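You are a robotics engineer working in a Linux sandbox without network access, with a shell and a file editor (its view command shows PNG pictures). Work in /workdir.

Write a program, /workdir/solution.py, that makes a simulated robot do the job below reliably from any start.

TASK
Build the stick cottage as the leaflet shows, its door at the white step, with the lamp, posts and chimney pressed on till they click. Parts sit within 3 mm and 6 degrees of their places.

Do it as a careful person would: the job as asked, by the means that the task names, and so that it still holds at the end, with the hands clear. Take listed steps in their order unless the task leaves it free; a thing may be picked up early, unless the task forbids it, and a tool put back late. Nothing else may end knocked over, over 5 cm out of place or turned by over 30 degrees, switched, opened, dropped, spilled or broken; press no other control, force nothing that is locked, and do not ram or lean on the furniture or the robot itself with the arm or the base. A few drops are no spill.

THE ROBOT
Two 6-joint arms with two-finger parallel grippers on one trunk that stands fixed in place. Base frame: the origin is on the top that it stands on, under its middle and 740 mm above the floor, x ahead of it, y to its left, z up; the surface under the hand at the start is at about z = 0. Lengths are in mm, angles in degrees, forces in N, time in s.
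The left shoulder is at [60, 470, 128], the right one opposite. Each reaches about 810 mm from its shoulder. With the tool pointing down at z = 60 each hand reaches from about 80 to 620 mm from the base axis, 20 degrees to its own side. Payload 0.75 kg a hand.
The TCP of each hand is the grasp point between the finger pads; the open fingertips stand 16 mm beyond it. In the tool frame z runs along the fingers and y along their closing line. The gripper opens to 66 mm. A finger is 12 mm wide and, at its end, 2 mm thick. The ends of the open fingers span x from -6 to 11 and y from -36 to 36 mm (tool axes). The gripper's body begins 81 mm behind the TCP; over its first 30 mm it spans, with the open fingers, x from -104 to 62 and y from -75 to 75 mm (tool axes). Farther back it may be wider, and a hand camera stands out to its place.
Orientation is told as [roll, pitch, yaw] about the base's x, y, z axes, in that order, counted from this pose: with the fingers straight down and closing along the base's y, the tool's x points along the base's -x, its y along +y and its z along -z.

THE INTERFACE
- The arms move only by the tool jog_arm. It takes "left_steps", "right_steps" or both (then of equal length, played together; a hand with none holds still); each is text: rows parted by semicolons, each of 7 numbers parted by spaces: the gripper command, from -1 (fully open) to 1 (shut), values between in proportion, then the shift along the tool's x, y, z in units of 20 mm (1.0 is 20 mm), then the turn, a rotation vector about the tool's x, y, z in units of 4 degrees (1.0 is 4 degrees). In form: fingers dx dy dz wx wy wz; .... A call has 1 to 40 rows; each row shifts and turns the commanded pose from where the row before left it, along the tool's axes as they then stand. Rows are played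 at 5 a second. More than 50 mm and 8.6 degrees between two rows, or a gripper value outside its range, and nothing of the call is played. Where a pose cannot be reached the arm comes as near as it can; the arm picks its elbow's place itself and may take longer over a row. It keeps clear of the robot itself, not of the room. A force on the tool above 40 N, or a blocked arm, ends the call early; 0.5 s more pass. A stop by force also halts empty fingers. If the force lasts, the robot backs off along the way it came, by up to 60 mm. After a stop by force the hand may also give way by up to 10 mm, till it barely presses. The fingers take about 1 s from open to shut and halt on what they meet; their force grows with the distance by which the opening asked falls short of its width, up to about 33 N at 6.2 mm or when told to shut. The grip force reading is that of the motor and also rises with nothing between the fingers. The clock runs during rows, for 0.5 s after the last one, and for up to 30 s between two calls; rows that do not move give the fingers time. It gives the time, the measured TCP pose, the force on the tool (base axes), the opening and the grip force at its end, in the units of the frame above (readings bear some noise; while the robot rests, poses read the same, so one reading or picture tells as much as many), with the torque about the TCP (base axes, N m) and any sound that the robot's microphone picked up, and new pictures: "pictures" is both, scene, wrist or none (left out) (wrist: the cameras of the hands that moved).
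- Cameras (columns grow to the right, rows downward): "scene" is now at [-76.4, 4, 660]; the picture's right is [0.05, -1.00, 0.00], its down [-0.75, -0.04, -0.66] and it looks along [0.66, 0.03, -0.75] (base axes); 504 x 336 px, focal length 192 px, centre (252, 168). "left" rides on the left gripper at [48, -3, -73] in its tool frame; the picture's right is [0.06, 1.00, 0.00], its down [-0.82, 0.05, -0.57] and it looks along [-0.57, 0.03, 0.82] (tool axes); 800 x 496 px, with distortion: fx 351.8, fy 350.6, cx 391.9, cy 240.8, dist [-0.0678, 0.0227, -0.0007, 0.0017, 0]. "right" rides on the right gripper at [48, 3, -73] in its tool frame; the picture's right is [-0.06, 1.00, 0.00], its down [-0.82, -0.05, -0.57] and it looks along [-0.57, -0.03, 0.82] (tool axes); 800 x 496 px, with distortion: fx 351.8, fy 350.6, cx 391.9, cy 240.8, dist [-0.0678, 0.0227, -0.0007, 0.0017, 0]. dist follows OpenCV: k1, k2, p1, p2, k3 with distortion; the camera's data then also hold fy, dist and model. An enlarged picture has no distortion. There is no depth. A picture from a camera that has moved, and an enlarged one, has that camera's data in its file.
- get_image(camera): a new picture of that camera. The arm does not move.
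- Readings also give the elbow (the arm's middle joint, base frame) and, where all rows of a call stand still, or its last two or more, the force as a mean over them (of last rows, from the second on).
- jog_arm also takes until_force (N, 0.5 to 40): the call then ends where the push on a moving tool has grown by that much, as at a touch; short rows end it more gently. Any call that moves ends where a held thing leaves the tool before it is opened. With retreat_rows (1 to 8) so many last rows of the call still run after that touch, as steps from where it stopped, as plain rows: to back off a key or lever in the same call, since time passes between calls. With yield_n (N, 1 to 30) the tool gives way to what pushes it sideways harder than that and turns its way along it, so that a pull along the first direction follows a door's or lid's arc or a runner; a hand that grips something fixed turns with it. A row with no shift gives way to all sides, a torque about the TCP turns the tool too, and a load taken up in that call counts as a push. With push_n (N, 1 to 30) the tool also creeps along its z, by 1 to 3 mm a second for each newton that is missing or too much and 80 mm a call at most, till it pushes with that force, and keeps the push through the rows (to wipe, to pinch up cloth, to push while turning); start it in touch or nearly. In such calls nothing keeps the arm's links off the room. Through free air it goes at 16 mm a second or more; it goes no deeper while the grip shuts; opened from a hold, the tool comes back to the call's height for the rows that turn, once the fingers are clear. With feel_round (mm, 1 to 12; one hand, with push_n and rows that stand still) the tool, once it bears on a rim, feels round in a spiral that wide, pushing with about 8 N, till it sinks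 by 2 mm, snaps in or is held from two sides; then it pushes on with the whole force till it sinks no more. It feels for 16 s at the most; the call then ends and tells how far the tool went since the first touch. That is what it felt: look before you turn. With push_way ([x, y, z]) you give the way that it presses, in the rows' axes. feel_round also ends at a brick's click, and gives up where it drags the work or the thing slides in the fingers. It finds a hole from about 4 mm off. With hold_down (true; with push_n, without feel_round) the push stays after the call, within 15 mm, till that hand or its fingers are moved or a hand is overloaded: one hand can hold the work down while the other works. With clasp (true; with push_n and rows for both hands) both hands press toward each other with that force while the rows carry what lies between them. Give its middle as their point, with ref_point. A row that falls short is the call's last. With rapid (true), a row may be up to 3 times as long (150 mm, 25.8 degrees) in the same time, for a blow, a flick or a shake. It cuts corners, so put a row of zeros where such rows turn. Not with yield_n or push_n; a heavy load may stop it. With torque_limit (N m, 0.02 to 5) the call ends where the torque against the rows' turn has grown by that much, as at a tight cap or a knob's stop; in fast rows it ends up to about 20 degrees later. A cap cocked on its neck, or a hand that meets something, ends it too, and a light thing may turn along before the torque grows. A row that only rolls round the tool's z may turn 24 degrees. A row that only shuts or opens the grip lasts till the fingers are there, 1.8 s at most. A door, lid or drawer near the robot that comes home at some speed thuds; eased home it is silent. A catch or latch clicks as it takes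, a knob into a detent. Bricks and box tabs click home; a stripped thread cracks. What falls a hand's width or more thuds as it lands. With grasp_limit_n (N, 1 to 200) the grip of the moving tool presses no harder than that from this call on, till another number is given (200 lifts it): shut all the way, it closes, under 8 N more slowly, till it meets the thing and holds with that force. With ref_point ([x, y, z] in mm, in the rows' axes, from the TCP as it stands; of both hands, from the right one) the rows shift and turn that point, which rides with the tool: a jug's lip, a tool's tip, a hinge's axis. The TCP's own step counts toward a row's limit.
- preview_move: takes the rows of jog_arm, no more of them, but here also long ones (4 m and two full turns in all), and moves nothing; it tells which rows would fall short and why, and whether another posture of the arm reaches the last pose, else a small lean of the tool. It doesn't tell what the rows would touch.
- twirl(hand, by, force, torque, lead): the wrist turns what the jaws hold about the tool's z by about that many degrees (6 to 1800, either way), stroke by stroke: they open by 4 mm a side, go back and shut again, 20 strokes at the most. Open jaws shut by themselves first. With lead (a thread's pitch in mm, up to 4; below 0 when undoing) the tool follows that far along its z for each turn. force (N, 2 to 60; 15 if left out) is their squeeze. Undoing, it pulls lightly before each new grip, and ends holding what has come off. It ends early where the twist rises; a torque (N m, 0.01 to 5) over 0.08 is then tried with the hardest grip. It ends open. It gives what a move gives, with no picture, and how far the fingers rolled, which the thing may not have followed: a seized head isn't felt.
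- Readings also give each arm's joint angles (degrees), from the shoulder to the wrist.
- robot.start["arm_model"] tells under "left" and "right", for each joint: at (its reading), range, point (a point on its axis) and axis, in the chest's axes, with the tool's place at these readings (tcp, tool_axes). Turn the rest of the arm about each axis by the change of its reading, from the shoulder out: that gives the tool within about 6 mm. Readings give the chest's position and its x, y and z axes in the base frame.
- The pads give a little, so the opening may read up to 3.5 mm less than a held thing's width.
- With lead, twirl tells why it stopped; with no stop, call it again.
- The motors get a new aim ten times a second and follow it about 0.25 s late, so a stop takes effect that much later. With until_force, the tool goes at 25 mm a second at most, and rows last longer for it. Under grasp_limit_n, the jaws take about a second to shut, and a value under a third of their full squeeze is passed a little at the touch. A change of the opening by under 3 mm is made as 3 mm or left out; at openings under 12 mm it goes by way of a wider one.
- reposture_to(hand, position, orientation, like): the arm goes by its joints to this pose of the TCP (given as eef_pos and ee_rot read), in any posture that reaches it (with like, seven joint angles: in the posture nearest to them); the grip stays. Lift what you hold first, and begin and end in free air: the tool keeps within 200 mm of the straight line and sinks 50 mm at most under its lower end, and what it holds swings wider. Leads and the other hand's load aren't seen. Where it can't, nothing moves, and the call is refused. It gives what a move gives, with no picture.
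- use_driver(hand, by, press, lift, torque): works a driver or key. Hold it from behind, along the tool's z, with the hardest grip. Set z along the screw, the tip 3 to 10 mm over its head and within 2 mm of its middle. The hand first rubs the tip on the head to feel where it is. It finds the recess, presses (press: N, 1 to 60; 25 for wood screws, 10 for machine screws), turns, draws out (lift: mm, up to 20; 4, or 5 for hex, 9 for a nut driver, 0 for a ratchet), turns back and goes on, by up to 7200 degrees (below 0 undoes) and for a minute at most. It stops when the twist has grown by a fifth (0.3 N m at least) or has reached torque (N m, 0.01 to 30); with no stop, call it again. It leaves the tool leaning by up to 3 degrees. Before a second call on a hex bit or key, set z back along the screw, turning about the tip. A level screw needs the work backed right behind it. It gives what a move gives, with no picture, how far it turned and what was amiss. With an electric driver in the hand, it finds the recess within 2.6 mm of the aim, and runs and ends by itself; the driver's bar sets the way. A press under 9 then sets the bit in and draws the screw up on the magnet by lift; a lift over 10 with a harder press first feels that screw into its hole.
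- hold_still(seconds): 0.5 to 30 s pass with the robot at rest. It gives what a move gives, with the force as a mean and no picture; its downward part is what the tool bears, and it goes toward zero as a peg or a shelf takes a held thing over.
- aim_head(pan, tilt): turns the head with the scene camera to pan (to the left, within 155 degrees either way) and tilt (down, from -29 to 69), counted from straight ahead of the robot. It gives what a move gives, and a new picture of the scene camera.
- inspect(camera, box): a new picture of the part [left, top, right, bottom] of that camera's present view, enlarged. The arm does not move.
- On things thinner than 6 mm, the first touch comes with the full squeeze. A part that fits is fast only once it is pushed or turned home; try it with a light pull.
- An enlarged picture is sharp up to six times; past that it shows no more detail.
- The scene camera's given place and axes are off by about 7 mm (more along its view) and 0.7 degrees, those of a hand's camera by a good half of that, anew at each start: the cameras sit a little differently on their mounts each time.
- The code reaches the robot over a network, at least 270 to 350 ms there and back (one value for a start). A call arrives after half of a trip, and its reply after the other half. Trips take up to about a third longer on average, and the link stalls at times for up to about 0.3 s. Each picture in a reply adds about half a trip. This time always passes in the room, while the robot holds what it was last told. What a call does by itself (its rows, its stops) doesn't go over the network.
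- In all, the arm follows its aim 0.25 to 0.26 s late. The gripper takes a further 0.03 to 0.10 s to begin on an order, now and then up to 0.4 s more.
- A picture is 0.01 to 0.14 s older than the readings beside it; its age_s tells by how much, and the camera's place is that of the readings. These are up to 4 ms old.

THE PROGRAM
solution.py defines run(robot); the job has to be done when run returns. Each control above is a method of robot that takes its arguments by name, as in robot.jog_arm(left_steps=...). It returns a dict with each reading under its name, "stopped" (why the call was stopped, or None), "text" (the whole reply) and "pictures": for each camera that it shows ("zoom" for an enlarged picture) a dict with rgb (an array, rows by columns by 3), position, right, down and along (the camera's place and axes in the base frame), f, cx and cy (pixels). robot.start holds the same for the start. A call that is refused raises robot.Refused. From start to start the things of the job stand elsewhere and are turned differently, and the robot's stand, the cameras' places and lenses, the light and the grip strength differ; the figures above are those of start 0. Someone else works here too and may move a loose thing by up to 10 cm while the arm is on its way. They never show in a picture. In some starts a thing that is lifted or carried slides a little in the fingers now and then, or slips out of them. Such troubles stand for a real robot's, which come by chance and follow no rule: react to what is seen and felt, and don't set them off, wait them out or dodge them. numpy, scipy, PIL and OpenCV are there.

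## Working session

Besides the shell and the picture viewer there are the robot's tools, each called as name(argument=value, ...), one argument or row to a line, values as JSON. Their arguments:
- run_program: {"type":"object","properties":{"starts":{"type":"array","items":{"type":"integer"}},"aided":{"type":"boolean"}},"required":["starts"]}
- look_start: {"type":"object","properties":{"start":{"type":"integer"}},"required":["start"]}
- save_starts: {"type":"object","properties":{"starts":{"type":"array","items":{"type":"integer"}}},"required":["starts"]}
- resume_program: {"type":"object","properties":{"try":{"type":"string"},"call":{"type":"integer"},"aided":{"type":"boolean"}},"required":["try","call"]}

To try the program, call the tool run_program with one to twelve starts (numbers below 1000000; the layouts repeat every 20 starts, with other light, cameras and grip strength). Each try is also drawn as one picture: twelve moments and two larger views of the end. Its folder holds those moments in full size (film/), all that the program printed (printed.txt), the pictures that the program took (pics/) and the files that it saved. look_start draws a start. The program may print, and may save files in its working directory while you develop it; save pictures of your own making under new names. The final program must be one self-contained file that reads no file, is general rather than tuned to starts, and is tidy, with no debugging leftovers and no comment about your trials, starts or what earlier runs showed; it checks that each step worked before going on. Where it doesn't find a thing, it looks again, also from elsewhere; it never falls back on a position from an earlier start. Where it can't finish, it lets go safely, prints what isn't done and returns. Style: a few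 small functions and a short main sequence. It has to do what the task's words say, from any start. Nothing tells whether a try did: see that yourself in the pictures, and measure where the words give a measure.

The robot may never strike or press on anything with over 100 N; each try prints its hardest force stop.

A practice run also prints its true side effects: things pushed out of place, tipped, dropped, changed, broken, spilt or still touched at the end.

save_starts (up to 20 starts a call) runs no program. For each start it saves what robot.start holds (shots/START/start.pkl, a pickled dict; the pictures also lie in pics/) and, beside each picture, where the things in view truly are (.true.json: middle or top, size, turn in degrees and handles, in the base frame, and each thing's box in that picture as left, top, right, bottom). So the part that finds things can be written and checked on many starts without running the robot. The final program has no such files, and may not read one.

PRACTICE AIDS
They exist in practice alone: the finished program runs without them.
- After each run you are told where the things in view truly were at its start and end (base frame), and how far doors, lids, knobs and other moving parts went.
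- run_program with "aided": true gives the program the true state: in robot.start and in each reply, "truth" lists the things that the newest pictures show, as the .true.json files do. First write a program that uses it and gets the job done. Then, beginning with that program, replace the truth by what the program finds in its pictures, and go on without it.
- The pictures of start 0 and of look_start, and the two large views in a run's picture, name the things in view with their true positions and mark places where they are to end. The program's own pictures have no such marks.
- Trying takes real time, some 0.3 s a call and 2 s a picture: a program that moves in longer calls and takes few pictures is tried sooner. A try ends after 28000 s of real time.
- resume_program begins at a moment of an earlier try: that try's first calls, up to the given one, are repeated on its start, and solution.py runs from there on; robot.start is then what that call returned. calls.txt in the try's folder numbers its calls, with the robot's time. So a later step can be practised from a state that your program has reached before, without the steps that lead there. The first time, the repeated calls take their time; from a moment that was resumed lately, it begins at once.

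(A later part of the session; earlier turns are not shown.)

```bash
cd /workdir; cat dev/p1_geometry.py dev/p2_shapes.py
```

```text
"""Builds the stick cottage: lamp, four posts, four walls, roof and chimney, in the leaflet's order.

All places are in the frame of the craft board (origin under its middle, x away from the robot, z up
from the table). The cameras find their own place from the grid printed on the board, and the parts
are measured by fitting their edges in the pictures.
"""
from contextlib import suppress
from functools import cache
from itertools import product

import cv2
import numpy as np
from numpy.linalg import inv, norm
from scipy.signal import fftconvolve
from scipy.spatial import ConvexHull
from scipy.spatial.transform import Rotation


# ---------------------------------------------------------------- poses

def frame(turn=np.eye(3), place=(0, 0, 0)):
    pose = np.eye(4)
    pose[:3, :3], pose[:3, 3] = turn, place
    return pose


def twist(v):
    """The pose for a shift (mm) and a rotation vector (degrees)."""
    return frame(Rotation.from_rotvec(v[3:], degrees=True).as_matrix(), v[:3])


def at(x=0, y=0, z=0, yaw=0):
    return twist([x, y, z, 0, 0, yaw])


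def step(a, b):
    """The shift and rotation vector that lead from pose a to pose b, in a's axes."""
    d = inv(a) @ b
    return np.r_[d[:3, 3], Rotation.from_matrix(d[:3, :3]).as_rotvec(degrees=True)]


def apart(a, b):
    """The same in the axes that both poses are given in."""
    return (step(a, b).reshape(2, 3) @ a[:3, :3].T).ravel()


def shifted(pose, change):
    """The pose shifted, and turned about its own origin, along the axes that it is given in."""
    return frame(twist(change)[:3, :3] @ pose[:3, :3], pose[:3, 3] + change[:3])


def level(pose, z):
    """The pose stood upright at this height."""
    return at(*pose[:2, 3], z, np.degrees(np.arctan2(pose[1, 0], pose[0, 0])))


def moved(pose, points):
    return np.asarray(points) @ pose[:3, :3].T + pose[:3, 3]


# ---------------------------------------------------------------- shapes

def block(x0, x1, y0, y1, z0, z1):
    return [[(x0, y0, z), (x1, y0, z), (x1, y1, z), (x0, y1, z)] for z in (z0, z1)]


def square(width, z0, z1, x=0, y=0):
    return block(x - width / 2, x + width / 2, y - width / 2, y + width / 2, z0, z1)


def drum(*rims):
    angles = np.radians(np.arange(0, 360, 12))
    return [[(r * np.cos(a), r * np.sin(a), z) for a in angles] for r, z in rims]


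class Shape:
    """Convex solids, each spanned by two rims, with points spread along their edges. Smooth ones show no edges."""

    def __init__(self, *solids, smooth=(), spacing=2.5):
        self.solids = solids = [np.array(s, float) for s in solids]
        hulls = [ConvexHull(np.reshape(s, (-1, 3))) for s in (*solids, *smooth)]
        self.corners = np.vstack([hull.points for hull in hulls])
        self.planes = [np.unique(hull.equations.round(5), axis=0) for hull in hulls]
        edges = [(a, b) for s in solids for rim in s for a, b in zip(rim, np.roll(rim, 1, 0))]
        edges += [pair for s in solids if s.shape[1] <= 4 for pair in zip(*s)]
        points, tangents = [], []
        for a, b in edges:
            count = int(np.ceil(norm(b - a) / spacing))
            points += [a + (b - a) * (i + 0.5) / count for i in range(count)]
            tangents += [(b - a) / norm(b - a)] * count
        self.points, self.tangents = np.array(points), np.array(tangents)

    def hides(self, pose, eye, points, margin=-0.2):
        """Which lines of sight from the eye to the points pass through the shape, grown by margin."""
        eye, points = moved(inv(pose), eye), moved(inv(pose), points)
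        hidden = np.zeros(len(points), bool)
        for planes in self.planes:
            rate = (points - eye) @ planes[:, :3].T + 1e-9
            cross = (margin - planes[:, 3] - planes[:, :3] @ eye) / rate
            enter, leave = np.where(rate < 0, cross, 0).max(1), np.where(rate > 0, cross, 1).min(1)
            hidden |= (0 < enter) & (enter < np.minimum(leave, 1))
        return hidden

    def gap(self, pose, points):
        """About how far the nearest of the points is from the shape; below zero inside it."""
        points = moved(inv(pose), points)
        return min((points @ planes[:, :3].T + planes[:, 3]).max(1).min() for planes in self.planes)


BOARD_HALF, BOARD_TOP = np.array([150, 370]), 19
GRID_PITCH, GRID_PHASE = 20, np.array([0, 10])
POST_RACKS = [(45, 125), (-45, 125), (45, 180), (-45, 180)]
WALL_RACKS = [(62, 305), (-55, 245), (62, -315), (-55, -315)]
RACKS = Shape(*[square(27, 19, 31, x, y) for x, y in POST_RACKS],
              *[block(x - 46, x + 46, y - 7.5, y + 7.5, 19, 31) for x, y in WALL_RACKS])
PLOT = Shape(square(132.2, 0, 13.8), block(-65.2, -50.1, -16, 16, 13.8, 17.6), spacing=4)
LAMP = Shape(drum((20.2, 0), (20.2, 15.3)), smooth=[drum((17.3, 15.3), (11, 23.5))])
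POST = Shape(square(16, 0.4, 9.6), square(8, 9.6, 79.3),
             *[square(5.5, 9.6, 79.3, x, y) for x in (-5.2, 5.2) for y in (-5.2, 5.2)])
WALL = Shape(block(-40.4, 40.4, -2, 2, 0, 70))
CHIMNEY = Shape(square(17.9, 0.2, 26), square(20.6, 26, 30), spacing=1.5)
ROOF = Shape(*[[[(side * 56.8, y, 9.5), (side * 55.7, y, 7.9), (0, y, 45), (0, y, 47.4)] for y in (-56.8, 56.8)]
               for side in (-1, 1)],
             [[(-52.5, y, 9.3), (52.5, y, 9.3), (0, y, 45.4)] for y in (-52.9, 52.9)],
             block(-3, 3, -19, 55.3, 41, 61), square(24, 35, 51, 0, -31), square(7.1, 51, 60, 0, -31))
```

```bash
cd /workdir; cat dev/p3_vision.py
```

```text
# ---------------------------------------------------------------- vision

class View:
    """A picture with its lens; pose is the camera's place in the board's frame once that is known."""

    def __init__(self, picture, pose=None):
        self.rgb = np.asarray(picture["rgb"], np.float32)
        self.focal = picture["f"]
        self.lens = np.array([[self.focal, 0, picture["cx"]],
                              [0, picture.get("fy", self.focal), picture["cy"]], [0, 0, 1]], float)
        self.dist = np.array(picture.get("dist", np.zeros(5)), float)
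        axes = np.array([picture["right"], picture["down"], picture["along"]]).T
        self.read = frame(Rotation.from_matrix(axes).as_matrix(), picture["position"])
        self.pose = self.read if pose is None else pose
        red, _, blue = cv2.split(cv2.GaussianBlur(self.rgb, (0, 0), 1.5))
        blueness = np.where(red < 200, np.log((blue + 8) / (red + 8)), -1)
        self.warmth = np.percentile(blueness, 98.5) - blueness
        self.blue = self.warmth < 0.15
        soft = cv2.GaussianBlur(np.sqrt(self.rgb + 10), (0, 0), 0.8)
        self.slopes = [cv2.Scharr(soft, -1, *axis) / 32 for axis in ((1, 0), (0, 1))]

    def pixels(self, points):
        """Where points of the board's frame show; those out of view lie far off the picture."""
        p = moved(inv(self.pose), points)
        x, y = np.clip(p[:, :2] / np.maximum(p[:, 2:], 1e-3), -1.6, 1.6).T
        k1, k2, p1, p2, k3 = self.dist
        r = x * x + y * y
        gain = 1 + r * (k1 + r * (k2 + r * k3))
        bent = np.c_[x * gain + 2 * p1 * x * y + p2 * (r + 2 * x * x), y * gain + p1 * (r + 2 * y * y) + 2 * p2 * x * y]
        return bent * np.diag(self.lens)[:2] + self.lens[:2, 2]

    def rays(self, pixels):
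        """Lines of sight in the camera's axes."""
        flat = cv2.undistortPointsIter(np.asarray(pixels, float).reshape(-1, 1, 2), self.lens, self.dist,
                                       None, None, (cv2.TERM_CRITERIA_COUNT, 12, 0)).reshape(-1, 2)
        return np.c_[flat, np.ones(len(flat))]

    def on_level(self, pixels, z):
        """The points at height z that show at these pixels."""
        ways = self.rays(pixels) @ self.pose[:3, :3].T
        return self.pose[:3, 3] + ways * (z - self.pose[2, 3]) / np.minimum(ways[:, 2:], -1e-3)

    def samples(self, spacing):
        """Points at the board's height that show at evenly spread pixels, and how far their colour is from its blue."""
        rows, columns = np.mgrid[:self.rgb.shape[0]:spacing, :self.rgb.shape[1]:spacing].reshape(2, -1)
        return self.on_level(np.c_[columns, rows], BOARD_TOP), self.warmth[rows, columns]

    def inside(self, pixels, border=4):
        return ((pixels > border) & (pixels < np.array(self.rgb.shape[1::-1]) - 1 - border)).all(1)


def grid_pieces(view):
    """Pieces of the printed grid: rays to their points, the piece of each point, and the board axis
    that it runs along."""
    width = 1.4
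    x = np.arange(-6, 7)
    bell = np.exp(-x * x / 2 / width ** 2) / (width * np.sqrt(2 * np.pi))
    kernels = [bell, bell * x / width ** 2, bell * (x * x - bell @ (x * x)) / width ** 4]
    grey = np.log(view.rgb.mean(2) + 10)
    gx, gy, xx, yy, xy = [cv2.sepFilter2D(grey, -1, kernels[i], kernels[j])
                          for i, j in ((1, 0), (0, 1), (2, 0), (0, 2), (1, 1))]
    unevenness = np.hypot((xx - yy) / 2, xy)
    ridge = np.maximum(unevenness - (xx + yy) / 2, 1e-9)
    angle = np.arctan2(2 * xy, xx - yy) / 2
    offset = (gy * np.cos(angle) - gx * np.sin(angle)) / ridge
    board = cv2.erode(view.blue.astype(np.uint8), np.ones((7, 7)), borderValue=0) > 0
    if board.sum() < 3000:
        return None
    line = board & (abs(offset) < 0.55) & (ridge > 0.4 * np.percentile(ridge[board], 95)) & (unevenness > 0.35 * ridge)
    rows, columns = np.nonzero(line)
    tangent = np.c_[np.cos(angle[line]), np.sin(angle[line])]
    pixels = np.c_[columns, rows] + tangent[:, ::-1] * [-1, 1] * offset[line][:, None]
    rays = view.rays(pixels)
    normals = np.cross(rays, view.rays(pixels + tangent)) @ view.pose[:3, :3].T
    along = (abs(normals[:, 1]) < abs(normals[:, 0])).astype(int)
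    piece = np.zeros(len(rays), int)
    for axis in (0, 1):
        spots = rows[along == axis], columns[along == axis]
        mask = np.zeros(line.shape, np.uint8)
        mask[spots] = 1
        piece[along == axis] = 2 * cv2.connectedComponents(cv2.dilate(mask, np.ones((2, 2))))[1][spots] + axis
    long = np.bincount(piece)[piece] >= 10
    return (rays[long], np.unique(piece[long], return_inverse=True)[1], along[long]) if long.sum() > 200 else None


def lock_on_grid(pose, rays, piece, along):
    """A rough camera pose, up to whole cells: its turn from the lines' directions, its height from their
    spacing and its place from their phase."""
    pose = pose.copy()
    moments = np.zeros((piece.max() + 1, 3, 3))
    np.add.at(moments, piece, rays[:, :, None] * rays[:, None, :])
    spread, axes = np.linalg.eigh(moments)
    ways = np.eye(3)[along[np.unique(piece, return_index=True)[1]]]
    trust = np.minimum(spread[:, 1] / np.percentile(spread[:, 1], 80), 1)
    for scale in (0.2, 0.15, 0.1, 0.07, 0.05, 0.03, 0.03, 0.02, 0.02):
        normals = axes[:, :, 0] @ pose[:3, :3].T
        miss, slope = (normals * ways).sum(1), np.cross(normals, ways)
        weighted = slope.T * trust / (1 + (miss / scale) ** 2) ** 2
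        turn = np.linalg.solve(weighted @ slope + 1e-3 * np.eye(3), -weighted @ miss)
        pose[:3, :3] = Rotation.from_rotvec(turn).as_matrix() @ pose[:3, :3]
    some = slice(None, None, len(rays) // 500 + 1)
    heights = (pose[2, 3] - BOARD_TOP) * np.linspace(0.85, 1.15, 61)
    found = []
    for tilt in np.mgrid[-3:4, -2:3].reshape(2, -1).T * 0.8:
        tilted = shifted(pose, np.r_[0, 0, 0, tilt, 0])
        sights = rays[some] @ tilted[:3, :3].T
        spots = (sights * np.eye(3)[1 - along[some]]).sum(1) / -sights[:, 2]
        waves = np.exp(2j * np.pi / GRID_PITCH * heights[:, None] * spots) @ np.eye(2)[1 - along[some]]
        peak = abs(waves).sum(1).argmax()
        tilted[2, 3] = BOARD_TOP + heights[peak]
        tilted[:2, 3] += wrapped(GRID_PHASE - np.angle(waves[peak]) / 2 / np.pi * GRID_PITCH - pose[:2, 3])
        found.append((tilted, abs(waves[peak]).sum()))
    return best(found)[0]


def wrapped(length):
    return (length + GRID_PITCH / 2) % GRID_PITCH - GRID_PITCH / 2


def settle_on_grid(pose, rays, along, focal):
    """The camera pose near this one that puts the points on the grid, the share of them that it does, and
    its covariance (mm and degrees, in the board's axes)."""
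    across = np.eye(3)[1 - along]
    for scale in (5, 4, 3, 2, 1.5, 1, 1, 0.7, 0.7, 0.7):
        sights = rays @ pose[:3, :3].T
        depth = (BOARD_TOP - pose[2, 3]) / sights[:, 2]
        spots = sights * depth[:, None]
        slope = across - np.outer((sights * across).sum(1) / sights[:, 2], [0, 0, 1])
        in_pixels = focal / depth / norm(slope, axis=1)
        miss = wrapped(((spots + pose[:3, 3]) * across).sum(1) - GRID_PHASE[1 - along]) * in_pixels
        slope = np.c_[slope, np.radians(np.cross(spots, slope))] * in_pixels[:, None]
        weighted = slope.T / (1 + (miss / scale) ** 2) ** 2
        spread = inv(weighted @ slope + 1e-3 * np.eye(6))
        pose = shifted(pose, -spread @ weighted @ miss)
    share = min(np.mean(abs(miss[along == axis]) < 1) if (along == axis).sum() > 40 else 0 for axis in (0, 1))
    return pose, share, 10 * spread


def cover(eye, spots, things, margin=0):
    """Which lines of sight these things, grown by margin, stand in."""
    return np.any([shape.hides(pose, eye, spots, margin) for shape, pose in things], axis=0)


def right_cell(view, things):
    """The shift by whole cells after which the blue in the picture lies where the board should be bare."""
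    spots, warmth = view.samples(14)

    def wrongly_blue(shift):
        bare = spots[warmth < 0.15] + shift
        return np.sum((abs(bare[:, :2]) > BOARD_HALF).any(1) | cover(view.pose[:3, 3] + shift, bare, things)) + norm(shift) / 5

    return min((np.array([i, j, 0]) * GRID_PITCH for i in range(-2, 3) for j in range(-2, 3)), key=wrongly_blue)


def locate(view, things=None):
    """Corrects the camera's pose by the grid and gives its covariance, or None if the grid isn't made out.
    With things to go by, the pose may be some cells off beforehand."""
    pieces = grid_pieces(view)
    if pieces is None:
        return None
    rays, _, along = pieces
    pose, share, spread = settle_on_grid(view.pose, rays, along, view.focal)
    if things or share < 0.8:
        pose, share, spread = settle_on_grid(lock_on_grid(view.pose, *pieces), rays, along, view.focal)
    view.share = share  #dbg
    if share < 0.8 or norm(step(view.pose, pose)[3:]) > 12:
        return None
    view.pose = pose
    if things:
        view.pose = at(*right_cell(view, things)) @ pose
    return spread


def enlarge(robot, camera, view, centre, radius):
    """An enlarged picture of the surroundings of a point, from the camera that took this view."""
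    half = radius * view.focal / norm(centre - view.pose[:3, 3])
    size = np.array(view.rgb.shape[1::-1])
    half = np.minimum(half * size / size[1], size / 2)
    middle = np.clip(view.pixels([centre])[0], half, size - half)
    box = [int(edge) for edge in (*(middle - half), *(middle + half))]
    return View(robot.inspect(camera=camera, box=box)["pictures"]["zoom"], view.pose)


def edge_marks(view, shape, pose, pivot, others, reach):
    """For each visible edge point: how it moves across its edge (pixels per mm and degree about the pivot),
    and the offsets and strengths of the picture's edges that lie within reach (mm) of it."""
    points, eye = moved(pose, shape.points), view.pose[:3, 3]
    pixels = view.pixels(points)
    tangent = view.pixels(moved(pose, shape.points + shape.tangents)) - pixels
    scale = view.focal / norm(points - eye, axis=1)
    seen = view.inside(pixels) & (norm(tangent, axis=1) > 0.12 * scale) & ~shape.hides(pose, eye, points)
    for other, place in others:
        seen &= ~other.hides(place, eye, points)
    if not seen.any():
        return np.zeros((0, 6)), np.zeros((0, 6)), np.zeros((0, 6))
    points, pixels, tangent = points[seen], pixels[seen], tangent[seen] / norm(tangent[seen], axis=1)[:, None]
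    normal = tangent[:, ::-1] * [-1, 1]
    slope = np.array([((view.pixels(moved(pivot @ twist(0.1 * unit) @ inv(pivot), points)) - pixels) * normal).sum(1) / 0.1
                      for unit in np.eye(6)]).T
    span = int(np.clip(reach * scale[seen].mean(), 5, 40))
    path = (pixels[:, None] + np.arange(-span, span + 1)[:, None] * normal[:, None]).astype(np.float32)
    gx, gy = [cv2.remap(s, path[..., 0], path[..., 1], cv2.INTER_LINEAR) for s in view.slopes]
    across, lengthwise = [norm(gx * d[:, :1, None] + gy * d[:, 1:, None], axis=2) for d in (normal, tangent)]
    before, here, after = across[:, :-2], across[:, 1:-1], across[:, 2:]
    strength = np.maximum(here - 1.5 * lengthwise[:, 1:-1] - 0.05, 0) * ((here > before) & (here >= after))
    offset = np.arange(1 - span, span) + (before - after) / np.minimum(2 * (before - 2 * here + after), -1e-6)
    strongest = np.argsort(-strength, axis=1)[:, :6]
    strength = np.take_along_axis(strength, strongest, 1)
    return slope, np.take_along_axis(offset, strongest, 1).clip(-span, span), strength / (strength + 0.4)


def fit(shape, pose, doubt, views, others=(), pivot=np.eye(4)):
    """Fits the shape's edges to the views. doubt is how far it may lie from pose (mm and degrees, along the
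    axes of pivot, a frame on the shape). Gives the pose, and the share of its edges that were found there."""
    doubt, change, share = np.array(doubt, float), np.zeros(6), 0
    first = pose
    for tries, widths in ((80, (5, 3.5, 2.5, 1.8, 1.3, 1, 1)), (1, (1.5, 1, 0.8, 0.8)), (1, (1, 0.7, 0.7))):
        reach = 2 + (tries > 1) * 2 * (doubt[:3].max() + doubt[3:].max() / 2)
        marks = [edge_marks(view, shape, pose, pose @ pivot, others, reach) for view in views]
        slope, offset, strength = map(np.vstack, zip(*marks))
        if len(slope) < 12:
            return first, 0
        trials = np.random.default_rng(0).normal(size=(tries, 6)) * doubt * np.linspace(0, 1.3, tries)[:, None]
        for width in widths:
            match = strength * np.exp(-0.5 * ((offset - (trials @ slope.T)[..., None]) / width) ** 2)
            total = match.sum(2) + 0.08
            weighted = slope.T * (match.sum(2) / total)[:, None] * 0.3 / width ** 2
            pull = ((match * offset).sum(2) / total) @ slope * 0.3 / width ** 2 - change / doubt ** 2
            trials = np.linalg.solve(weighted @ slope + np.diag(doubt ** -2), pull[..., None])[..., 0]
        winner = (0.3 * np.log(total).sum(1) - 0.5 * (((trials + change) / doubt) ** 2).sum(1)).argmax()
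        change, share = change + trials[winner], np.mean(total[winner] > 0.2)
        pose = pose @ pivot @ twist(trials[winner]) @ inv(pivot)
    return pose, share


def best(fits):
    """Of poses with their scores, the pair that scores highest."""
    return max(fits, key=lambda each: each[1], default=(None, 0))


def evidence(view, others, spacing):
    """Spots on the board with 1 where something that is none of the others hides it, and -1 where it is bare."""
    spots, warmth = view.samples(spacing)
    unknown = (abs(spots[:, :2]) < BOARD_HALF - 4).all(1) & ~cover(view.pose[:3, 3], spots, others, 2.5)
    return spots, np.where(warmth < 0.15, -1, unknown & (warmth > 0.42))


def misfit(view, shape, pose, others):
    """The share of the picture around the shape that doesn't go with its outline."""
    spots, sign = evidence(view, others, 5)
    inner, outer, near = [shape.hides(pose, view.pose[:3, 3], spots, margin) for margin in (-1.5, 1.5, 8)]
    return np.sum(inner & (sign < 0) | near & ~outer & (sign > 0)) / max(np.sum(near & (sign != 0)), 1)


def search(view, shape, poses, others):
    """Slides the shape's outline in each of the poses over what the others don't account for. Gives the poses
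    shifted to where they cover most of it and leave least of it around them."""
    spacing = 2
    size = -(-np.array(view.rgb.shape[:2]) // spacing)
    spots, sign = evidence(view, others, spacing)
    sign, found = sign.reshape(size), []
    for pose in poses:
        for _ in range(2):
            outline, near = [shape.hides(pose, view.pose[:3, 3], spots, margin)[::-1].reshape(size) * 1.0 for margin in (0, 6)]
            match = fftconvolve(sign, outline) - fftconvolve(sign.clip(0), near - outline)
            shift = (np.unravel_index(match.argmax(), match.shape) - size + 1)[::-1] * spacing
            middle = moved(pose, shape.corners.mean(0))
            pose = at(*view.on_level(view.pixels([middle]) + shift, middle[2])[0] - middle) @ pose
        found.append((pose, match.max()))
    return [pose for pose, score in found if score > max(0.85 * best(found)[1], 10)]
```

```bash
cd /workdir; cat dev/p4_hand.py dev/hooks.py
```

```text
# ---------------------------------------------------------------- arms

JOINTS = [0, 1, 3, 4, 5, 6]
SAG = np.array([0, 0.8, 0.6, 0, 0, 0])
STIFFNESS = np.array([80, 265, 227, 45, 60, 14])
FIRST_DOUBT = np.r_[2, 0.7, 0.7, 3, 3, 3, 15, 15, 2, 0.3, 0.3, 0.5, 1.5, 1.5, 1.5, 0.3, 0.3, 0.3]
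DOWN = frame(np.diag([-1, 1, -1]))
TIP = at(3.3, 0, 16.4)
WIDE = 66


class Trouble(Exception):
    """The job can't go on."""


class Setback(Trouble):
    """Something isn't where it was thought to be; a new look may help."""


def finger_solids(opening, length):
    t, w = length / 37.5, opening / 2
    rims = (-5, 5, w, w + 1.5, 0), (-5 - 12 * t, 5 + 7.6 * t, w + 3 * t, w + 1.5 + 15.8 * t, -length)
    return [[[(x0, side * y0, z), (x1, side * y0, z), (x1, side * y1, z), (x0, side * y1, z)] for x0, x1, y0, y1, z in rims]
            for side in (-1, 1)]


@cache
def gripper(opening):
    """Fingers, slides, body and camera, in the frame of the point between the fingertips."""
    slides = [block(-30, 23, side * (opening / 2 + 3), side * (opening / 2 + 33), -98, -55) for side in (-1, 1)]
    return Shape(*finger_solids(opening, 60), *slides, block(-107, 59, -75, 75, -130, -98), block(30, 65, -22, 22, -120, -94), spacing=5)


class Chain:
    """The kinematics of one arm, up to the point between the fingertips, in the base frame."""

    def __init__(self, model, chest):
        self.zero, self.range, self.point, self.axis = [np.array(model[key], float)[JOINTS]
                                                        for key in ("at", "range", "point", "axis")]
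        self.point += chest
        self.axis /= norm(self.axis, axis=1)[:, None]
        axes = Rotation.from_matrix(np.transpose(model["tool_axes"])).as_matrix()
        self.tip = frame(axes, np.add(model["tcp"], chest)) @ TIP

    def forward(self, angles):
        """The pose, and how it changes with each joint."""
        pose, axes, points = np.eye(4), [], []
        turns = Rotation.from_rotvec(self.axis * (angles - self.zero)[:, None], degrees=True).as_matrix()
        for axis, point, turn in zip(self.axis, self.point, turns):
            axes.append(pose[:3, :3] @ axis)
            points.append(moved(pose, point))
            pose = pose @ frame(turn, point - turn @ point)
        pose = pose @ self.tip
        return pose, np.radians(np.c_[np.cross(axes, pose[:3, 3] - points), axes].T)

    def solve(self, goal, angles):
        """The joint angles near these that reach the goal, or None."""
        for _ in range(25):
            pose, slope = self.forward(angles)
            miss = np.r_[goal[:3, 3] - pose[:3, 3], Rotation.from_matrix(goal[:3, :3] @ pose[:3, :3].T).as_rotvec()]
            change = np.linalg.lstsq(slope, miss, rcond=None)[0]
            angles = (angles + change / max(1, abs(change).max() / 30)).clip(*self.range.T)
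            if abs(change).max() < 0.01:
                return angles
        return None


def eased(count):
    t = np.arange(1, count + 1) / count
    return t - np.sin(2 * np.pi * t) / 4 / np.pi


def rows_for(way, mm, degrees):
    return int(np.ceil(max(norm(way[:3]) / mm, norm(way[3:]) / degrees, 0.01)))


class Hand:
    """One arm with its camera. Its pose is that of the fingertips, in the board's frame. The errors of its
    joint readings, of the board's place and of the gripper's (six each) are learnt from every picture of the grid."""

    def __init__(self, robot, name, base, landmarks):
        self.robot, self.name, self.base, self.landmarks = robot, name, base, landmarks
        self.chain = Chain(robot.start["arm_model"][name], robot.start["chest position"])
        self.opening, self.heading, self.aim = WIDE, np.zeros(6), None
        self.other, self.load, self.snaps, self.pops = None, None, 0, 0
        self.errors, self.doubt, self.sightings = np.zeros(18), np.diag(FIRST_DOUBT ** 2), []
        self.note(robot.start)
        self.view = View(robot.start["pictures"][name])
        self.view.pose = inv(self.read) @ self.view.read
        shape = Shape(*finger_solids(WIDE, 37.5))
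        fingers, _ = best(fit(shape, at(*shift), [3, 3, 3, 0.3, 0.3, 0.3], [self.view]) for shift in product((-5, 0, 5), repeat=3))
        self.eye = inv(fingers) @ self.view.pose

    def note(self, reply):
        self.reply, self.width = reply, reply[self.name + "_gripper_width"]
        turn = Rotation.from_euler("xyz", reply[self.name + "_ee_rot"], degrees=True).as_matrix()
        self.read = frame(turn, reply[self.name + "_eef_pos"]) @ DOWN @ TIP
        joints = np.array(reply[self.name + "_joint angles"])[JOINTS]
        finer = self.chain.solve(self.read, joints)
        self.angles = joints if finer is None else finer

    @property
    def pose(self):
        return self.pose_at(self.angles)

    @property
    def slack(self):
        """How far friction lets each joint trail its aim."""
        reach = norm(self.read[:2, 3] - self.chain.point[1, :2])
        return np.array([0.28, 0.0014 * reach, 0.001 * reach, 0.13, 0.18, 0.26])

    def pose_at(self, angles, more_error=0):
        errors = self.errors + more_error
        return twist(errors[6:12]) @ self.base @ self.chain.forward(angles + errors[:6])[0] @ twist(errors[12:])

    def angles_for(self, pose, near=None):
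        """The joint angles for a pose, near the given ones or else in the usual posture. None if out of reach."""
        pose = inv(twist(self.errors[6:12]) @ self.base) @ pose @ inv(twist(self.errors[12:]))
        if near is None:
            x, y = pose[:2, 3] - self.chain.point[1, :2]
            waist, yaw = np.degrees([np.arctan2(y, x), np.arctan2(-pose[1, 0], -pose[0, 0])]) * self.chain.axis[0, 2]
            near = np.array([waist, 20, 70, 0, 90, (waist - yaw + 180) % 360 - 180])
        angles = self.chain.solve(pose, near + self.errors[:6])
        return None if angles is None else angles - self.errors[:6]

    def elbow_at(self, pose):
        """How far the elbow is bent with the hand at this pose; below zero if the arm doesn't reach it well."""
        angles = self.angles_for(pose)
        return -1 if angles is None or abs(angles[5]) > 150 or abs(angles[4]) < 15 else angles[2]

    def raised(self, angles, z):
        """The joint angles with the fingertips taken up to z; at full stretch the shoulder alone does that."""
        pose = self.pose_at(angles)
        rise = max(z - pose[2, 3], 0)
        upright = self.angles_for(at(z=rise) @ pose, angles)
        if upright is not None and upright[2] > 30:
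            return upright
        return angles - np.eye(6)[1] * rise / abs(self.chain.forward(angles)[1][2, 1])

    def look(self):
        """A picture of the hand's camera. While its place may be half a cell off, the landmarks tell the cell."""
        camera = self.pose @ self.eye
        slope = np.array([apart(camera, self.pose_at(self.angles, 0.01 * unit) @ self.eye) for unit in np.eye(18)]).T / 0.01
        unsure = np.diag(slope @ self.doubt @ slope.T)[:2].max() > 2 ** 2
        self.view = View(self.robot.get_image(camera=self.name)["pictures"][self.name], camera)
        spread = locate(self.view, self.landmarks() if unsure else None)
        if spread is None: print('      no grid', self.name)  #dbg
        if spread is not None:
            miss, seen = apart(camera, self.view.pose), self.view.pose  #dbg
            self.sightings.insert(0, (self.angles, self.view.pose, slope, inv(spread + np.diag([0.1] * 3 + [0.03] * 3) ** 2)))
            self.learn()
            if unsure or norm(miss[:3]) > 1.5: print('      look', self.name, unsure, miss, apart(self.pose @ self.eye, seen))  #dbg
        self.view.pose = self.pose @ self.eye
        return self.view

    def learn(self):
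        """Fits the errors to the camera's places so far. Old ones count for less, and odd ones for little."""
        for _ in range(6):
            normal, pull = np.diag(FIRST_DOUBT ** -2), -self.errors / FIRST_DOUBT ** 2
            for age, (angles, seen, slope, weight) in enumerate(self.sightings):
                miss = apart(self.pose_at(angles) @ self.eye, seen)
                weighted = slope.T @ weight / (1 + miss @ weight @ miss / 30) / (1 + age)
                normal, pull = normal + weighted @ slope, pull + weighted @ miss
            self.doubt = inv(normal)
            self.errors = self.errors + self.doubt @ pull
            if pull @ self.doubt @ pull < 1:
                break

    def play(self, steps):
        rows = [np.r_[1 - 2 * self.opening / WIDE, s[:3] / 20, s[3:] / 4] for s in steps]
        text = "; ".join(" ".join(f"{value:.5f}" for value in row) for row in rows)
        reply = self.robot.jog_arm(**{self.name + "_steps": text})
        self.note(reply)
        self.other.note(reply)
        self.snaps += reply["text"].count("snap")
        self.pops += reply["text"].count("pop")
        if reply['stopped'] or 'heard' in reply['text']: print('      !!', reply['time'], reply['stopped'], [l for l in reply['text'].split('\n') if 'heard' in l], 'w', self.width)  #dbg

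    def grip(self, opening):
        self.opening = opening
        self.play([np.zeros(6)] * 3)

    def drive(self, aims):
        """Plays the changes between these aims of the joints. False if it was stopped."""
        poses = [self.chain.forward(aim - SAG)[0] @ inv(TIP) for aim in aims]
        self.aim, steps = aims[-1], []
        for start, end in zip(poses, poses[1:]):
            way = step(start, end)
            count = rows_for(way, 45, 8)
            steps += [step(twist(way * i / count), twist(way * (i + 1) / count)) for i in range(count)]
        steps += [np.zeros(6)] * 2
        for first in range(0, len(steps), 40):
            self.play(steps[first:first + 40])
            if self.reply["stopped"]:
                return False
        return True

    def follow(self, path):
        """Moves through these joint angles. A joint that turns is led by its slack; one that doesn't is eased,
        or it would creep."""
        slack = self.slack
        turned, aims = self.angles, [self.angles + slack * self.heading]
        self.heading = self.heading * (abs(np.array(path) - turned).max(0) > 0.06)
        for angles in path:
            moving = abs(angles - turned) > 0.06
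            self.heading, turned = np.where(moving, np.sign(angles - turned), self.heading), np.where(moving, angles, turned)
            aims.append(angles + slack * self.heading)
        if not self.drive(aims):
            raise Setback(f"the {self.name} arm was stopped on its way")

    def swing(self, *stops):
        """Moves by the joints through these angles."""
        path = [self.angles]
        for end in stops:
            start = path[-1]
            path += [start + (end - start) * t for t in eased(rows_for(step(self.pose_at(start), self.pose_at(end)), 25, 5))]
        self.follow(path[1:])

    def path(self, poses):
        path = [self.angles]
        for pose in poses:
            path.append(self.angles_for(pose, path[-1]))
            if path[-1] is None:
                raise Trouble(f"the {self.name} arm does not reach that far")
        return path[1:]

    def go(self, *goals, pace):
        """Moves along straight lines, by about pace mm or degrees a row."""
        poses = [self.pose]
        for goal in goals:
            start, way = poses[-1], step(poses[-1], goal)
            poses += [start @ twist(way * t) for t in eased(rows_for(way, pace, pace))]
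        self.follow(self.path(poses[1:]))

    def come_in(self, goal, way):
        """Backs off and eases in to the goal along way, every joint from the side that it will go on from.
        Friction then leaves the same error each time, which a second call takes out."""
        end, back = self.path([goal, at(*-12 * np.array(way)) @ goal])
        back = back - end
        aside = np.where(back > 0.3, 0.7, -0.7)
        out = [self.angles + back / 2, end + back + aside / 2, end + back + aside, end + back + aside]
        self.follow(out + [end + back * t ** 1.6 + aside * max(1.25 * t - 0.25, 0) ** 1.6 for t in np.linspace(0.9, 0, 10)])

    def press(self, force, point):
        """Bends the joints' springs so that a point of the hand pushes straight down with this force (N).
        The push is short; a long one would let things creep sideways."""
        pose, slope = self.chain.forward(self.angles + self.errors[:6])
        sink = -(slope[:3] + np.cross(slope[3:].T, pose[:3, :3] @ point).T)[2]
        bend = force * np.degrees(np.degrees(sink) / 1000 / STIFFNESS)
        shoulder = np.eye(6)[1] * self.slack * np.sign(bend)
        self.heading = np.zeros(6)
        self.drive([self.aim, *(self.angles + shoulder + bend * share for share in (0.3, 0.7, 1, 1, 1, 0.4)), self.angles])


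# ---------------------------------------------------------------- dev hooks
import pickle
np.set_printoptions(precision=2, suppress=True, linewidth=200)
LOG = []
def overlay(view,items,others=(),scale=1,crop=None,size=None):
    I=cv2.resize(view.rgb.astype(np.uint8),None,fx=scale,fy=scale,interpolation=cv2.INTER_CUBIC); allp=[]
    for (shape,pose),col in zip(items,[(0,255,0),(255,0,255),(0,255,255),(255,255,0)]*6):
        P=moved(pose,shape.points); eye=view.pose[:3,3]; ok=~shape.hides(pose,eye,P)
        for o,pl in others: ok&=~o.hides(pl,eye,P)
        px=view.pixels(P); ok&=view.inside(px); allp.append(px[ok])
        for u in px[ok]: cv2.circle(I,tuple(int(round(x)) for x in ((u+.5)*scale-.5)*16),int(14*max(1,scale/2.5)),col,-1,cv2.LINE_AA,4)
    if crop and len(allp[0]):
        lo,hi=allp[0].min(0),allp[0].max(0); c=(lo+hi)/2*scale; r=max(hi-lo)*scale/2+crop*scale
        I=cv2.getRectSubPix(I,(int(2*r),int(2*r)),tuple(float(x) for x in c))
    if size: I=cv2.resize(I,(size,int(size*I.shape[0]/I.shape[1])),interpolation=cv2.INTER_AREA)
    return I
def snap(name,I): cv2.imwrite(name+'.png',I[...,::-1])
def six(p): return step(np.eye(4),p)
def state(tag,h):
    r=h.reply; extra=[l for l in r['text'].split('\n') if not l.startswith(('left_','right_','time','chest','head')) and 'joints allow' not in l]
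    print(f"{tag} t={r['time']} {six(h.pose)[:3]} rot {six(h.pose@inv(DOWN))[3:]} F {r[h.name+'_contact_force']} w {h.width} g {r[h.name+'_grasp_force']} elbow {h.angles[2]:.0f}",r['stopped'] or '',' | '.join(extra)[:300])
VERBOSE = False
COUNT = [0]
def keep(name, views, items, others=()):
    COUNT[0] += 1
    I = [overlay(v, items, others) for v in views]
    I = [cv2.resize(i, (int(i.shape[1] * 496 / i.shape[0]), 496)) for i in I]
    cv2.imwrite(f'k{COUNT[0]:03d}_{name.replace(" ", "_")}.jpg', np.hstack(I)[..., ::-1], [1, 88])
def dump(name, view, pose, others):
    COUNT[0] += 1
    d = {**view.__dict__, 'slopes': None, 'blue': None, 'rgb': view.rgb.astype(np.uint8)}
    pickle.dump((name, d, pose, [(s.solids, p) for s, p in others]), open(f'd{COUNT[0]:03d}_{name.replace(" ", "_")}.pkl', 'wb'))
def truth(site, keys):
    T = site.robot.get_image(camera='scene').get('truth', [])
    print('  truth', [(t['name'], t['centre'], t['yaw'], t['tilt']) for t in T if any(k in t['name'] for k in keys)])
def pack(view):
    return {**{k: view.__dict__[k] for k in ('focal', 'lens', 'dist', 'pose')}, 'rgb': cv2.imencode('.jpg', view.rgb.astype(np.uint8), [1, 96])[1]}
SETS = []
def collect(tag, site, part, views):
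    SETS.append(dict(tag=tag, name=part.name, views=[pack(v) for v in views], pose=part.pose, base=part.base.name, plot=site.plot.pose,
                     parts=[(p.name, p.pose) for p in site.parts], built=list(site.built), hands=[(h.name, round(h.width), h.pose) for h in site.hands.values()], grasp=part.grasp, hand=part.hand))
    if tag == 'final': pickle.dump(SETS, open('sets.pkl', 'wb'))
def unpack(d):
    pic = dict(rgb=cv2.imdecode(d['rgb'], 1), f=d['focal'], fy=d['lens'][1, 1], cx=d['lens'][0, 2], cy=d['lens'][1, 2], dist=d['dist'], right=[1, 0, 0], down=[0, 1, 0], along=[0, 0, 1], position=[0, 0, 0])
    return View(pic, d['pose'])
def save_state(site, tag):
    t = site.robot.hold_still(seconds=0.5)['time']
    print('  STATE', tag, t)
    pickle.dump(dict(time=t, parts={p.name: (p.pose, p.place, p.grasp, p.held) for p in site.parts}, built=list(site.built), scene=pack(site.scene),
                     hands={n: {k: getattr(h, k) for k in ('errors', 'doubt', 'eye', 'base', 'heading', 'opening', 'snaps', 'pops', 'chain', 'name', 'sightings')} | {'chain': h.chain.__dict__} for n, h in site.hands.items()}),
                open(f'state_{tag.replace(" ", "_")}.pkl', 'wb'))
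def load_state(robot, d):
    site = Site.__new__(Site); site.robot, site.parts, site.built = robot, kit(), []
    site.plot, *site.todo = site.parts
    for p in site.parts:
        if p.name in d['parts']: p.pose, p.place, p.grasp, p.held = d['parts'][p.name]
    for name, place in d['built']:
        p = next(p for p in site.todo if p.name == name); p.place = place; site.add(p)
    site.scene, site.hands, reply = unpack(d['scene']), {}, robot.hold_still(seconds=0.5)
    for n, v in d['hands'].items():
        h = site.hands[n] = Hand.__new__(Hand); h.sightings = []; h.__dict__.update(v); h.robot = robot; h.landmarks = site.things
        h.chain = Chain.__new__(Chain); h.chain.__dict__.update(v['chain']); h.note(reply); h.load = None
        if len(h.errors) == 9: h.errors = np.r_[h.errors, np.zeros(9)]; h.doubt = np.diag(FIRST_DOUBT / 3) ** 2
        h.aim = h.angles + h.slack * h.heading
    site.hands['left'].other, site.hands['right'].other = site.hands['right'], site.hands['left']
    if site.todo and site.todo[0].held is not None: site.hands[site.todo[0].hand].load = site.todo[0]; site.todo[0].home = site.todo[0].pose
    for h in site.hands.values(): h.look()
    return site
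def torques(h):
    slope = np.degrees(h.chain.forward(h.angles)[1])
    force, torque = h.reply[h.name + "_contact_force"], h.reply[h.name + "_torque"]
    torque = torque - np.cross(h.read[:3, :3] @ TIP[:3, 3] / 1000, force)
    return force @ slope[:3] / 1000 + torque @ slope[3:]
MOVES = []
_plain_play = Hand.play
def _logged_play(self, steps):
    _plain_play(self, steps)
    import sys
    f, names = sys._getframe(1), []
    while f and len(names) < 7: names.append(f.f_code.co_name); f = f.f_back
    MOVES.append((self.name, np.array(steps), self.angles, self.read, self.reply['stopped'], self.load.name if self.load else None, names, self.heading))
Hand.play = _logged_play
def save_moves(site):
    pickle.dump(dict(moves=MOVES, chains={n: h.chain.__dict__ for n, h in site.hands.items()}), open('moves.pkl', 'wb'))
    pickle.dump(SETS, open('sets.pkl', 'wb'))
```

```bash
cd /workdir; cat dev/p5_site.py
```

```text
# ---------------------------------------------------------------- the kit and the site

class Kind:
    """How a kind of part is held and put in: the point and the width that the fingers take, how far their tips
    reach past it, the turn after which it looks the same, how deep it goes into its seat, the height under which
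    the seat has surely caught it, and if it clicks."""

    def __init__(self, shape, point, width, reach, same, depth, caught, clicks=False, across=0):
        self.shape, self.width, self.depth, self.caught, self.clicks = shape, width, depth, caught, clicks
        self.turns, self.point, self.reach = range(0, 360, same), point, reach
        self.yaws = range(across, 360, min(same, 180))

    def grasp(self, yaw, lean):
        return at(*self.point, yaw) @ twist([0, 0, 0, 0, -lean, 0]) @ DOWN @ at(z=self.reach)


class Part:
    """pose is where it is, and home where it was taken from. place is where it goes, seen from the part that is
    its base. grasp is the planned pose of the fingertips on it, and held its pose as seen from them."""

    def __init__(self, name, kind, hand, start, base=None, place=None):
        self.name, self.kind, self.shape, self.hand = name, kind, kind.shape, hand
        self.pose, self.base, self.place = at(*start, BOARD_TOP), base, place
        self.home = self.grasp = self.held = None

    @property
    def goal(self):
        return self.base.pose @ self.place


def kit():
    """The plot, and then the parts in the leaflet's order."""
    lamp = Kind(LAMP, (0, 0, 12.5), 40, 5, same=30, depth=5, caught=8, clicks=True)
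    post = Kind(POST, (0, 0, 64), 16, 8, same=90, depth=10, caught=6.5, clicks=True)
    wall = Kind(WALL, (0, 0, 58), 4, 8, same=180, depth=70, caught=64)
    door = Kind(WALL, (0, 0, 58), 4, 8, same=360, depth=70, caught=64)
    cover = Kind(ROOF, (0, 5, 54), 6, 5, same=360, depth=7, caught=4.5, across=90)
    stack = Kind(CHIMNEY, (0, 0, 18), 18, 8, same=90, depth=9, caught=7, clicks=True)
    corners = {"back right": (45, -45), "front right": (-45, -45), "back left": (45, 45), "front left": (-45, 45)}
    plot = Part("plot", Kind(PLOT, None, 0, 0, same=360, depth=0, caught=0), None, (0, 0))
    roof = Part("roof", cover, "right", (45, -195), plot, at(0, 0, 75))
    return [plot,
            Part("lamp", lamp, "right", (-90, -150), plot, at(0, 0, 14)),
            *[Part(name + " post", post, "left", rack, plot, at(*corners[name], 4)) for name, rack in zip(corners, POST_RACKS)],
            Part("plain wall", wall, "left", WALL_RACKS[0], plot, at(45, 0, 14, -90)),
            Part("left window wall", wall, "left", WALL_RACKS[1], plot, at(0, 45, 14)),
            Part("right window wall", wall, "right", WALL_RACKS[2], plot, at(0, -45, 14, 180)),
            Part("door wall", door, "right", WALL_RACKS[3], plot, at(-45, 0, 14, 90)),
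            roof,
            Part("chimney", stack, "right", (-90, -235), roof, at(0, -31, 51))]


def find_board(scene):
    """The board's place in the base frame, roughly: the rectangle around the largest patch of blue."""
    patches = cv2.connectedComponents(cv2.dilate(scene.blue.astype(np.uint8), np.ones((15, 15))))[1] * scene.blue
    pixels = np.argwhere(patches == 1 + np.bincount(patches.ravel())[1:].argmax())[:, ::-1]
    middle, _, yaw = cv2.minAreaRect(scene.on_level(pixels, BOARD_TOP)[:, :2].astype(np.float32))
    return at(*middle, 0, (yaw + 45) % 90 - 45)


class Site:
    """What stands where on the board, and the cameras and hands around it."""

    def __init__(self, robot):
        self.robot, self.parts = robot, kit()
        self.plot, *self.todo = self.parts
        self.built = []  #dbg
        self.scene = View(robot.start["pictures"]["scene"])
        board = find_board(self.scene)
        self.scene.pose = inv(board) @ self.scene.read
        self.hands = {name: Hand(robot, name, inv(board), self.things) for name in ("left", "right")}
        self.hands["left"].other, self.hands["right"].other = self.hands["right"], self.hands["left"]

    def survey(self):
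        """Finds where the three cameras stand over the board."""
        for hand in self.hands.values():
            hand.look()
        for hand in self.hands.values():
            self.stand_by(hand)
        for radius in (150, 220, 110):
            closer = enlarge(self.robot, "scene", self.scene, self.plot.pose[:3, 3], radius)
            if locate(closer, self.things()) is not None:
                print('scene', radius, step(self.scene.pose, closer.pose))  #dbg
                self.scene.pose = closer.pose
                return
        raise Trouble("the board's grid is not made out")

    @property
    def clicks(self):
        """How many clicks have taken and not let go again."""
        return sum(hand.snaps - hand.pops for hand in self.hands.values())

    def things(self, but=None):
        return [(RACKS, at())] + [(part.shape, part.pose) for part in self.parts if part is not but]

    def grippers(self, but=None):
        return [(gripper(round(hand.width)), hand.pose) for hand in self.hands.values() if hand is not but]

    def around(self, part):
        """All that may hide this part."""
        return self.things(part) + self.grippers()

    def gap(self, points, hand, part=None):
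        """How far the points are from the board, the other hand and all things but this part."""
        return min(points[:, 2].min() - BOARD_TOP, *[shape.gap(pose, points) for shape, pose in self.things(part) + self.grippers(hand)])

    def travel(self, hand, goal):
        """Goes up, across and down to the goal, high enough to clear everything with what the hand holds."""
        points = gripper(round(hand.width)).points
        if hand.load:
            points = np.vstack([points, moved(hand.load.held, hand.load.shape.points)])
        end = hand.angles_for(goal)
        if end is None:
            raise Trouble(f"the {hand.name} arm does not reach that far")
        for z in range(90, 300, 8):
            across = np.linspace(hand.raised(hand.angles, z), hand.raised(end, z), 25)
            swept = (moved(hand.pose_at(angles), points) for angles in across)
            if all(each[:, 2].min() > 85 and self.gap(each, hand, hand.load) > 15 for each in swept):
                break
        if z > 290: print('      no clear way')  #dbg
        hand.swing(across[0], across[-1], end)

    def stand_by(self, hand):
        """Parks a hand on its own side, from where its camera watches the plot."""
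        side = 1 if hand.name == "left" else -1
        park = at(0, 280 * side, 190 if hand.load else 150, -90 * side) @ twist([0, 0, 0, 0, -20, 0]) @ DOWN
        if norm(step(hand.pose, park)) > 20:
            self.travel(hand, park)
            if hand.load:
                hand.load.pose = hand.pose @ hand.load.held
            else:
                hand.grip(WIDE)
            hand.look()

    def views(self, hand, centre):
        """Pictures of a point from the working hand, the other hand and the head."""
        hand.other.view.pose = hand.other.pose @ hand.other.eye
        return [hand.look(), enlarge(self.robot, hand.other.name, hand.other.view, centre, 95),
                enlarge(self.robot, "scene", self.scene, centre, 95)]

    def track(self, part, views):
        """Follows the plot or the roof, which slide at a touch."""
        fits = []
        for doubt in (2, 5, 8):
            fits.append(fit(part.shape, part.pose, [doubt, doubt, 0.01, 0.01, 0.01, 0.8 + doubt / 3], views, self.around(part)))
            if fits[-1][1] > 0.6:
                break
        pose, share = best(fits)
        print('     plot', part.name, step(at(), pose)[[0, 1, 5]], len(fits), round(share, 2))  #dbg
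        if share < 0.4:
            raise Setback(f"the {part.name} is not where it was")
        part.pose = level(pose, part.pose[2, 3])

    def spot(self, hand, part, doubt):
        """Measures a part that lies before the hand's camera."""
        view, others = hand.look(), self.around(part)
        pose, share = fit(part.shape, part.pose, [doubt, doubt, 0.3, 0.5, 0.5, doubt], [view], others)
        wrong = misfit(view, part.shape, pose, others)
        print('  seen', step(part.pose, pose), round(share, 2), round(wrong, 3))  #dbg
        if share < 0.4 or wrong > 0.05:
            raise Setback("it is not where it was")
        part.pose = pose
        collect('spot', self, part, [view])  #dbg

    def outlooks(self, hand, centre):
        """Wide pictures around a point: from the head, from the parked hand and from the hand above it."""
        self.stand_by(hand)
        yield enlarge(self.robot, "scene", self.scene, centre, 170)
        yield hand.look()
        self.travel(hand, at(*centre[:2] - [60, 0], 210) @ DOWN)
        yield hand.look()

    def find(self, hand, part):
        """Looks for a part on the board around its last place."""
        home = level(part.pose, BOARD_TOP)
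        turns = [home @ at(yaw=yaw) for yaw in range(0, part.kind.turns.step, 15)]
        for view in self.outlooks(hand, home[:3, 3]):
            views, others = [view, hand.look()], self.around(part)
            fits = [fit(part.shape, pose, [3, 3, 0.01, 0.01, 0.01, 5], views, others)
                    for pose in (home, *search(view, part.shape, turns, others))]
            print('  find', part.name, [(step(at(), p)[[0, 1, 5]], round(float(s), 2), round(float(misfit(view, part.shape, p, others)), 2)) for p, s in fits])  #dbg
            dump('find ' + part.name, view, home, others)  #dbg
            pose, share = best(each for each in fits if misfit(view, part.shape, each[0], others) < 0.1)
            if share > 0.45:
                part.pose = level(pose, BOARD_TOP)
                return
        raise Trouble(f"the {part.name} is not seen standing on the board")

    def add(self, part):
        """From now on the part moves with its base, unless it is to bear another."""
        self.todo.remove(part)
        self.built.append((part.name, part.place))  #dbg
        if all(other.base is not part for other in self.todo):
            self.parts.remove(part)
            part.base.shape = Shape(*part.base.shape.solids, *[moved(part.place, solid) for solid in part.shape.solids])
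```

```bash
cd /workdir; ls start0/pics pics chk runs | tail -120; ls runs/050_start4008 runs/050_start4008/film 2>/dev/null | head -80
```

```text
chk

pics:

runs:
002_start1
003_start0
004_start0
005_start0
006_start0
006_start1
006_start5
007_start5
008_start5
009_start5
010_start5
011_start5
012_start5
013_start5
014_start5
015_start19
015_start3
015_start5
016_start5
017_start3
017_start5
018_start5
021_start15
021_start19
021_start3
021_start4
022_start15
022_start3
023_start15
023_start3
023_start4
024_start15
024_start3
025_start15
025_start3
025_start4
026_start4
027_start15
028_start15
028_start4
029_start4
030_start4
031_start4
032_start15
033_start15
034_start15
035_start4
036_start1
036_start2
036_start6
037_start1
038_start1
039_start1
040_start10
040_start11
040_start7
040_start8
040_start9
041_start2011
041_start2012
041_start2013
041_start2014
042_start2012
043_start2012
044_start2012
045_start2012
046_start2016
046_start2017
046_start2018
046_start2019
047_start2012
048_start3011
048_start3012
048_start3013
048_start3019
049_start4000
049_start4001
049_start4002
049_start4003
049_start4004
049_start4005
050_start4006
050_start4007
050_start4008
050_start4009
050_start4010
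050_start4015
051_start4006
052_start4006
053_start4006
055_start2011
056_start2011
057_start2011
058_start2011
059_start10
059_start2
059_start7

start0/pics:
000_left.json
000_left.png
000_right.json
000_right.png
000_scene.json
000_scene.png
runs/050_start4008:
calls.txt
film
film.png
k001_lamp.jpg
k002_lamp.jpg
k003_lamp.jpg
k004_lamp.jpg
k005_lamp_final.jpg
k006_back_right_post.jpg
k007_back_right_post.jpg
k008_back_right_post.jpg
k009_back_right_post.jpg
k010_back_right_post_final.jpg
k011_front_right_post.jpg
k012_front_right_post.jpg
k013_front_right_post.jpg
k014_front_right_post_final.jpg
k015_back_left_post.jpg
k016_back_left_post.jpg
k017_back_left_post.jpg
k018_back_left_post_final.jpg
k019_front_left_post.jpg
k020_front_left_post.jpg
k021_front_left_post.jpg
k022_front_left_post_final.jpg
k023_plain_wall.jpg
k024_plain_wall.jpg
k025_plain_wall.jpg
k026_plain_wall.jpg
k027_plain_wall_final.jpg
k028_left_window_wall.jpg
k029_left_window_wall.jpg
k030_left_window_wall.jpg
k031_left_window_wall.jpg
k032_left_window_wall_final.jpg
k033_right_window_wall.jpg
k034_right_window_wall.jpg
k035_right_window_wall.jpg
k036_right_window_wall_final.jpg
k037_door_wall.jpg
k038_door_wall.jpg
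k039_door_wall.jpg
k040_door_wall.jpg
k041_door_wall.jpg
k042_door_wall.jpg
k043_door_wall.jpg
k044_door_wall.jpg
k045_door_wall_final.jpg
k046_roof.jpg
k047_roof.jpg
k048_roof.jpg
k049_roof_final.jpg
k050_chimney.jpg
k051_chimney.jpg
k052_chimney.jpg
k053_chimney.jpg
k054_chimney_final.jpg
moves.pkl
pics
printed.txt
sets.pkl
solution.py
state_in.pkl
state_lined_chimney.pkl
state_lined_door_wall.pkl

runs/050_start4008/film:
00_0s.png
01_41s.png
02_66s.png
03_104s.png
04_141s.png
05_202s.png
06_259s.png
07_361s.png
08_450s.png
09_619s.png
10_733s.png
11_849s.png
```

View /workdir/start0/pics/000_scene.png

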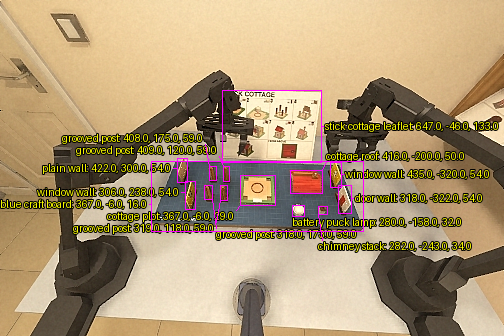

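```bash
cd /workdir; ls runs/002_start1/pics runs/003_start0/pics runs/004_start0/pics 2>/dev/null | head -80; ls /tmp/v | grep -i leaf; cat runs/002_start1/solution.py | head -50
```

```text
runs/002_start1/pics:
000_left.json
000_left.png
000_right.json
000_right.png
000_scene.json
000_scene.png

runs/003_start0/pics:
000_left.json
000_left.png
000_right.json
000_right.png
000_scene.json
000_scene.png
003_scene.json
003_scene.png
004_zoom.json
004_zoom.png
005_zoom.json
005_zoom.png
006_zoom.json
006_zoom.png
007_zoom.json
007_zoom.png
008_zoom.json
008_zoom.png
009_zoom.json
009_zoom.png

runs/004_start0/pics:
000_left.json
000_left.png
000_right.json
000_right.png
000_scene.json
000_scene.png
072_left.json
072_left.png
073_zoom.json
073_zoom.png
075_left.json
075_left.png
076_zoom.json
076_zoom.png
079_left.json
079_left.png
080_zoom.json
080_zoom.png
084_right.json
084_right.png
085_zoom.json
085_zoom.png
087_right.json
087_right.png
088_zoom.json
088_zoom.png
090_right.json
090_right.png
092_zoom.json
092_zoom.png
094_scene.json
094_scene.png
095_zoom.json
095_zoom.png
096_zoom.json
096_zoom.png
097_zoom.json
097_zoom.pngcat: runs/002_start1/solution.py: No such file or directory
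```

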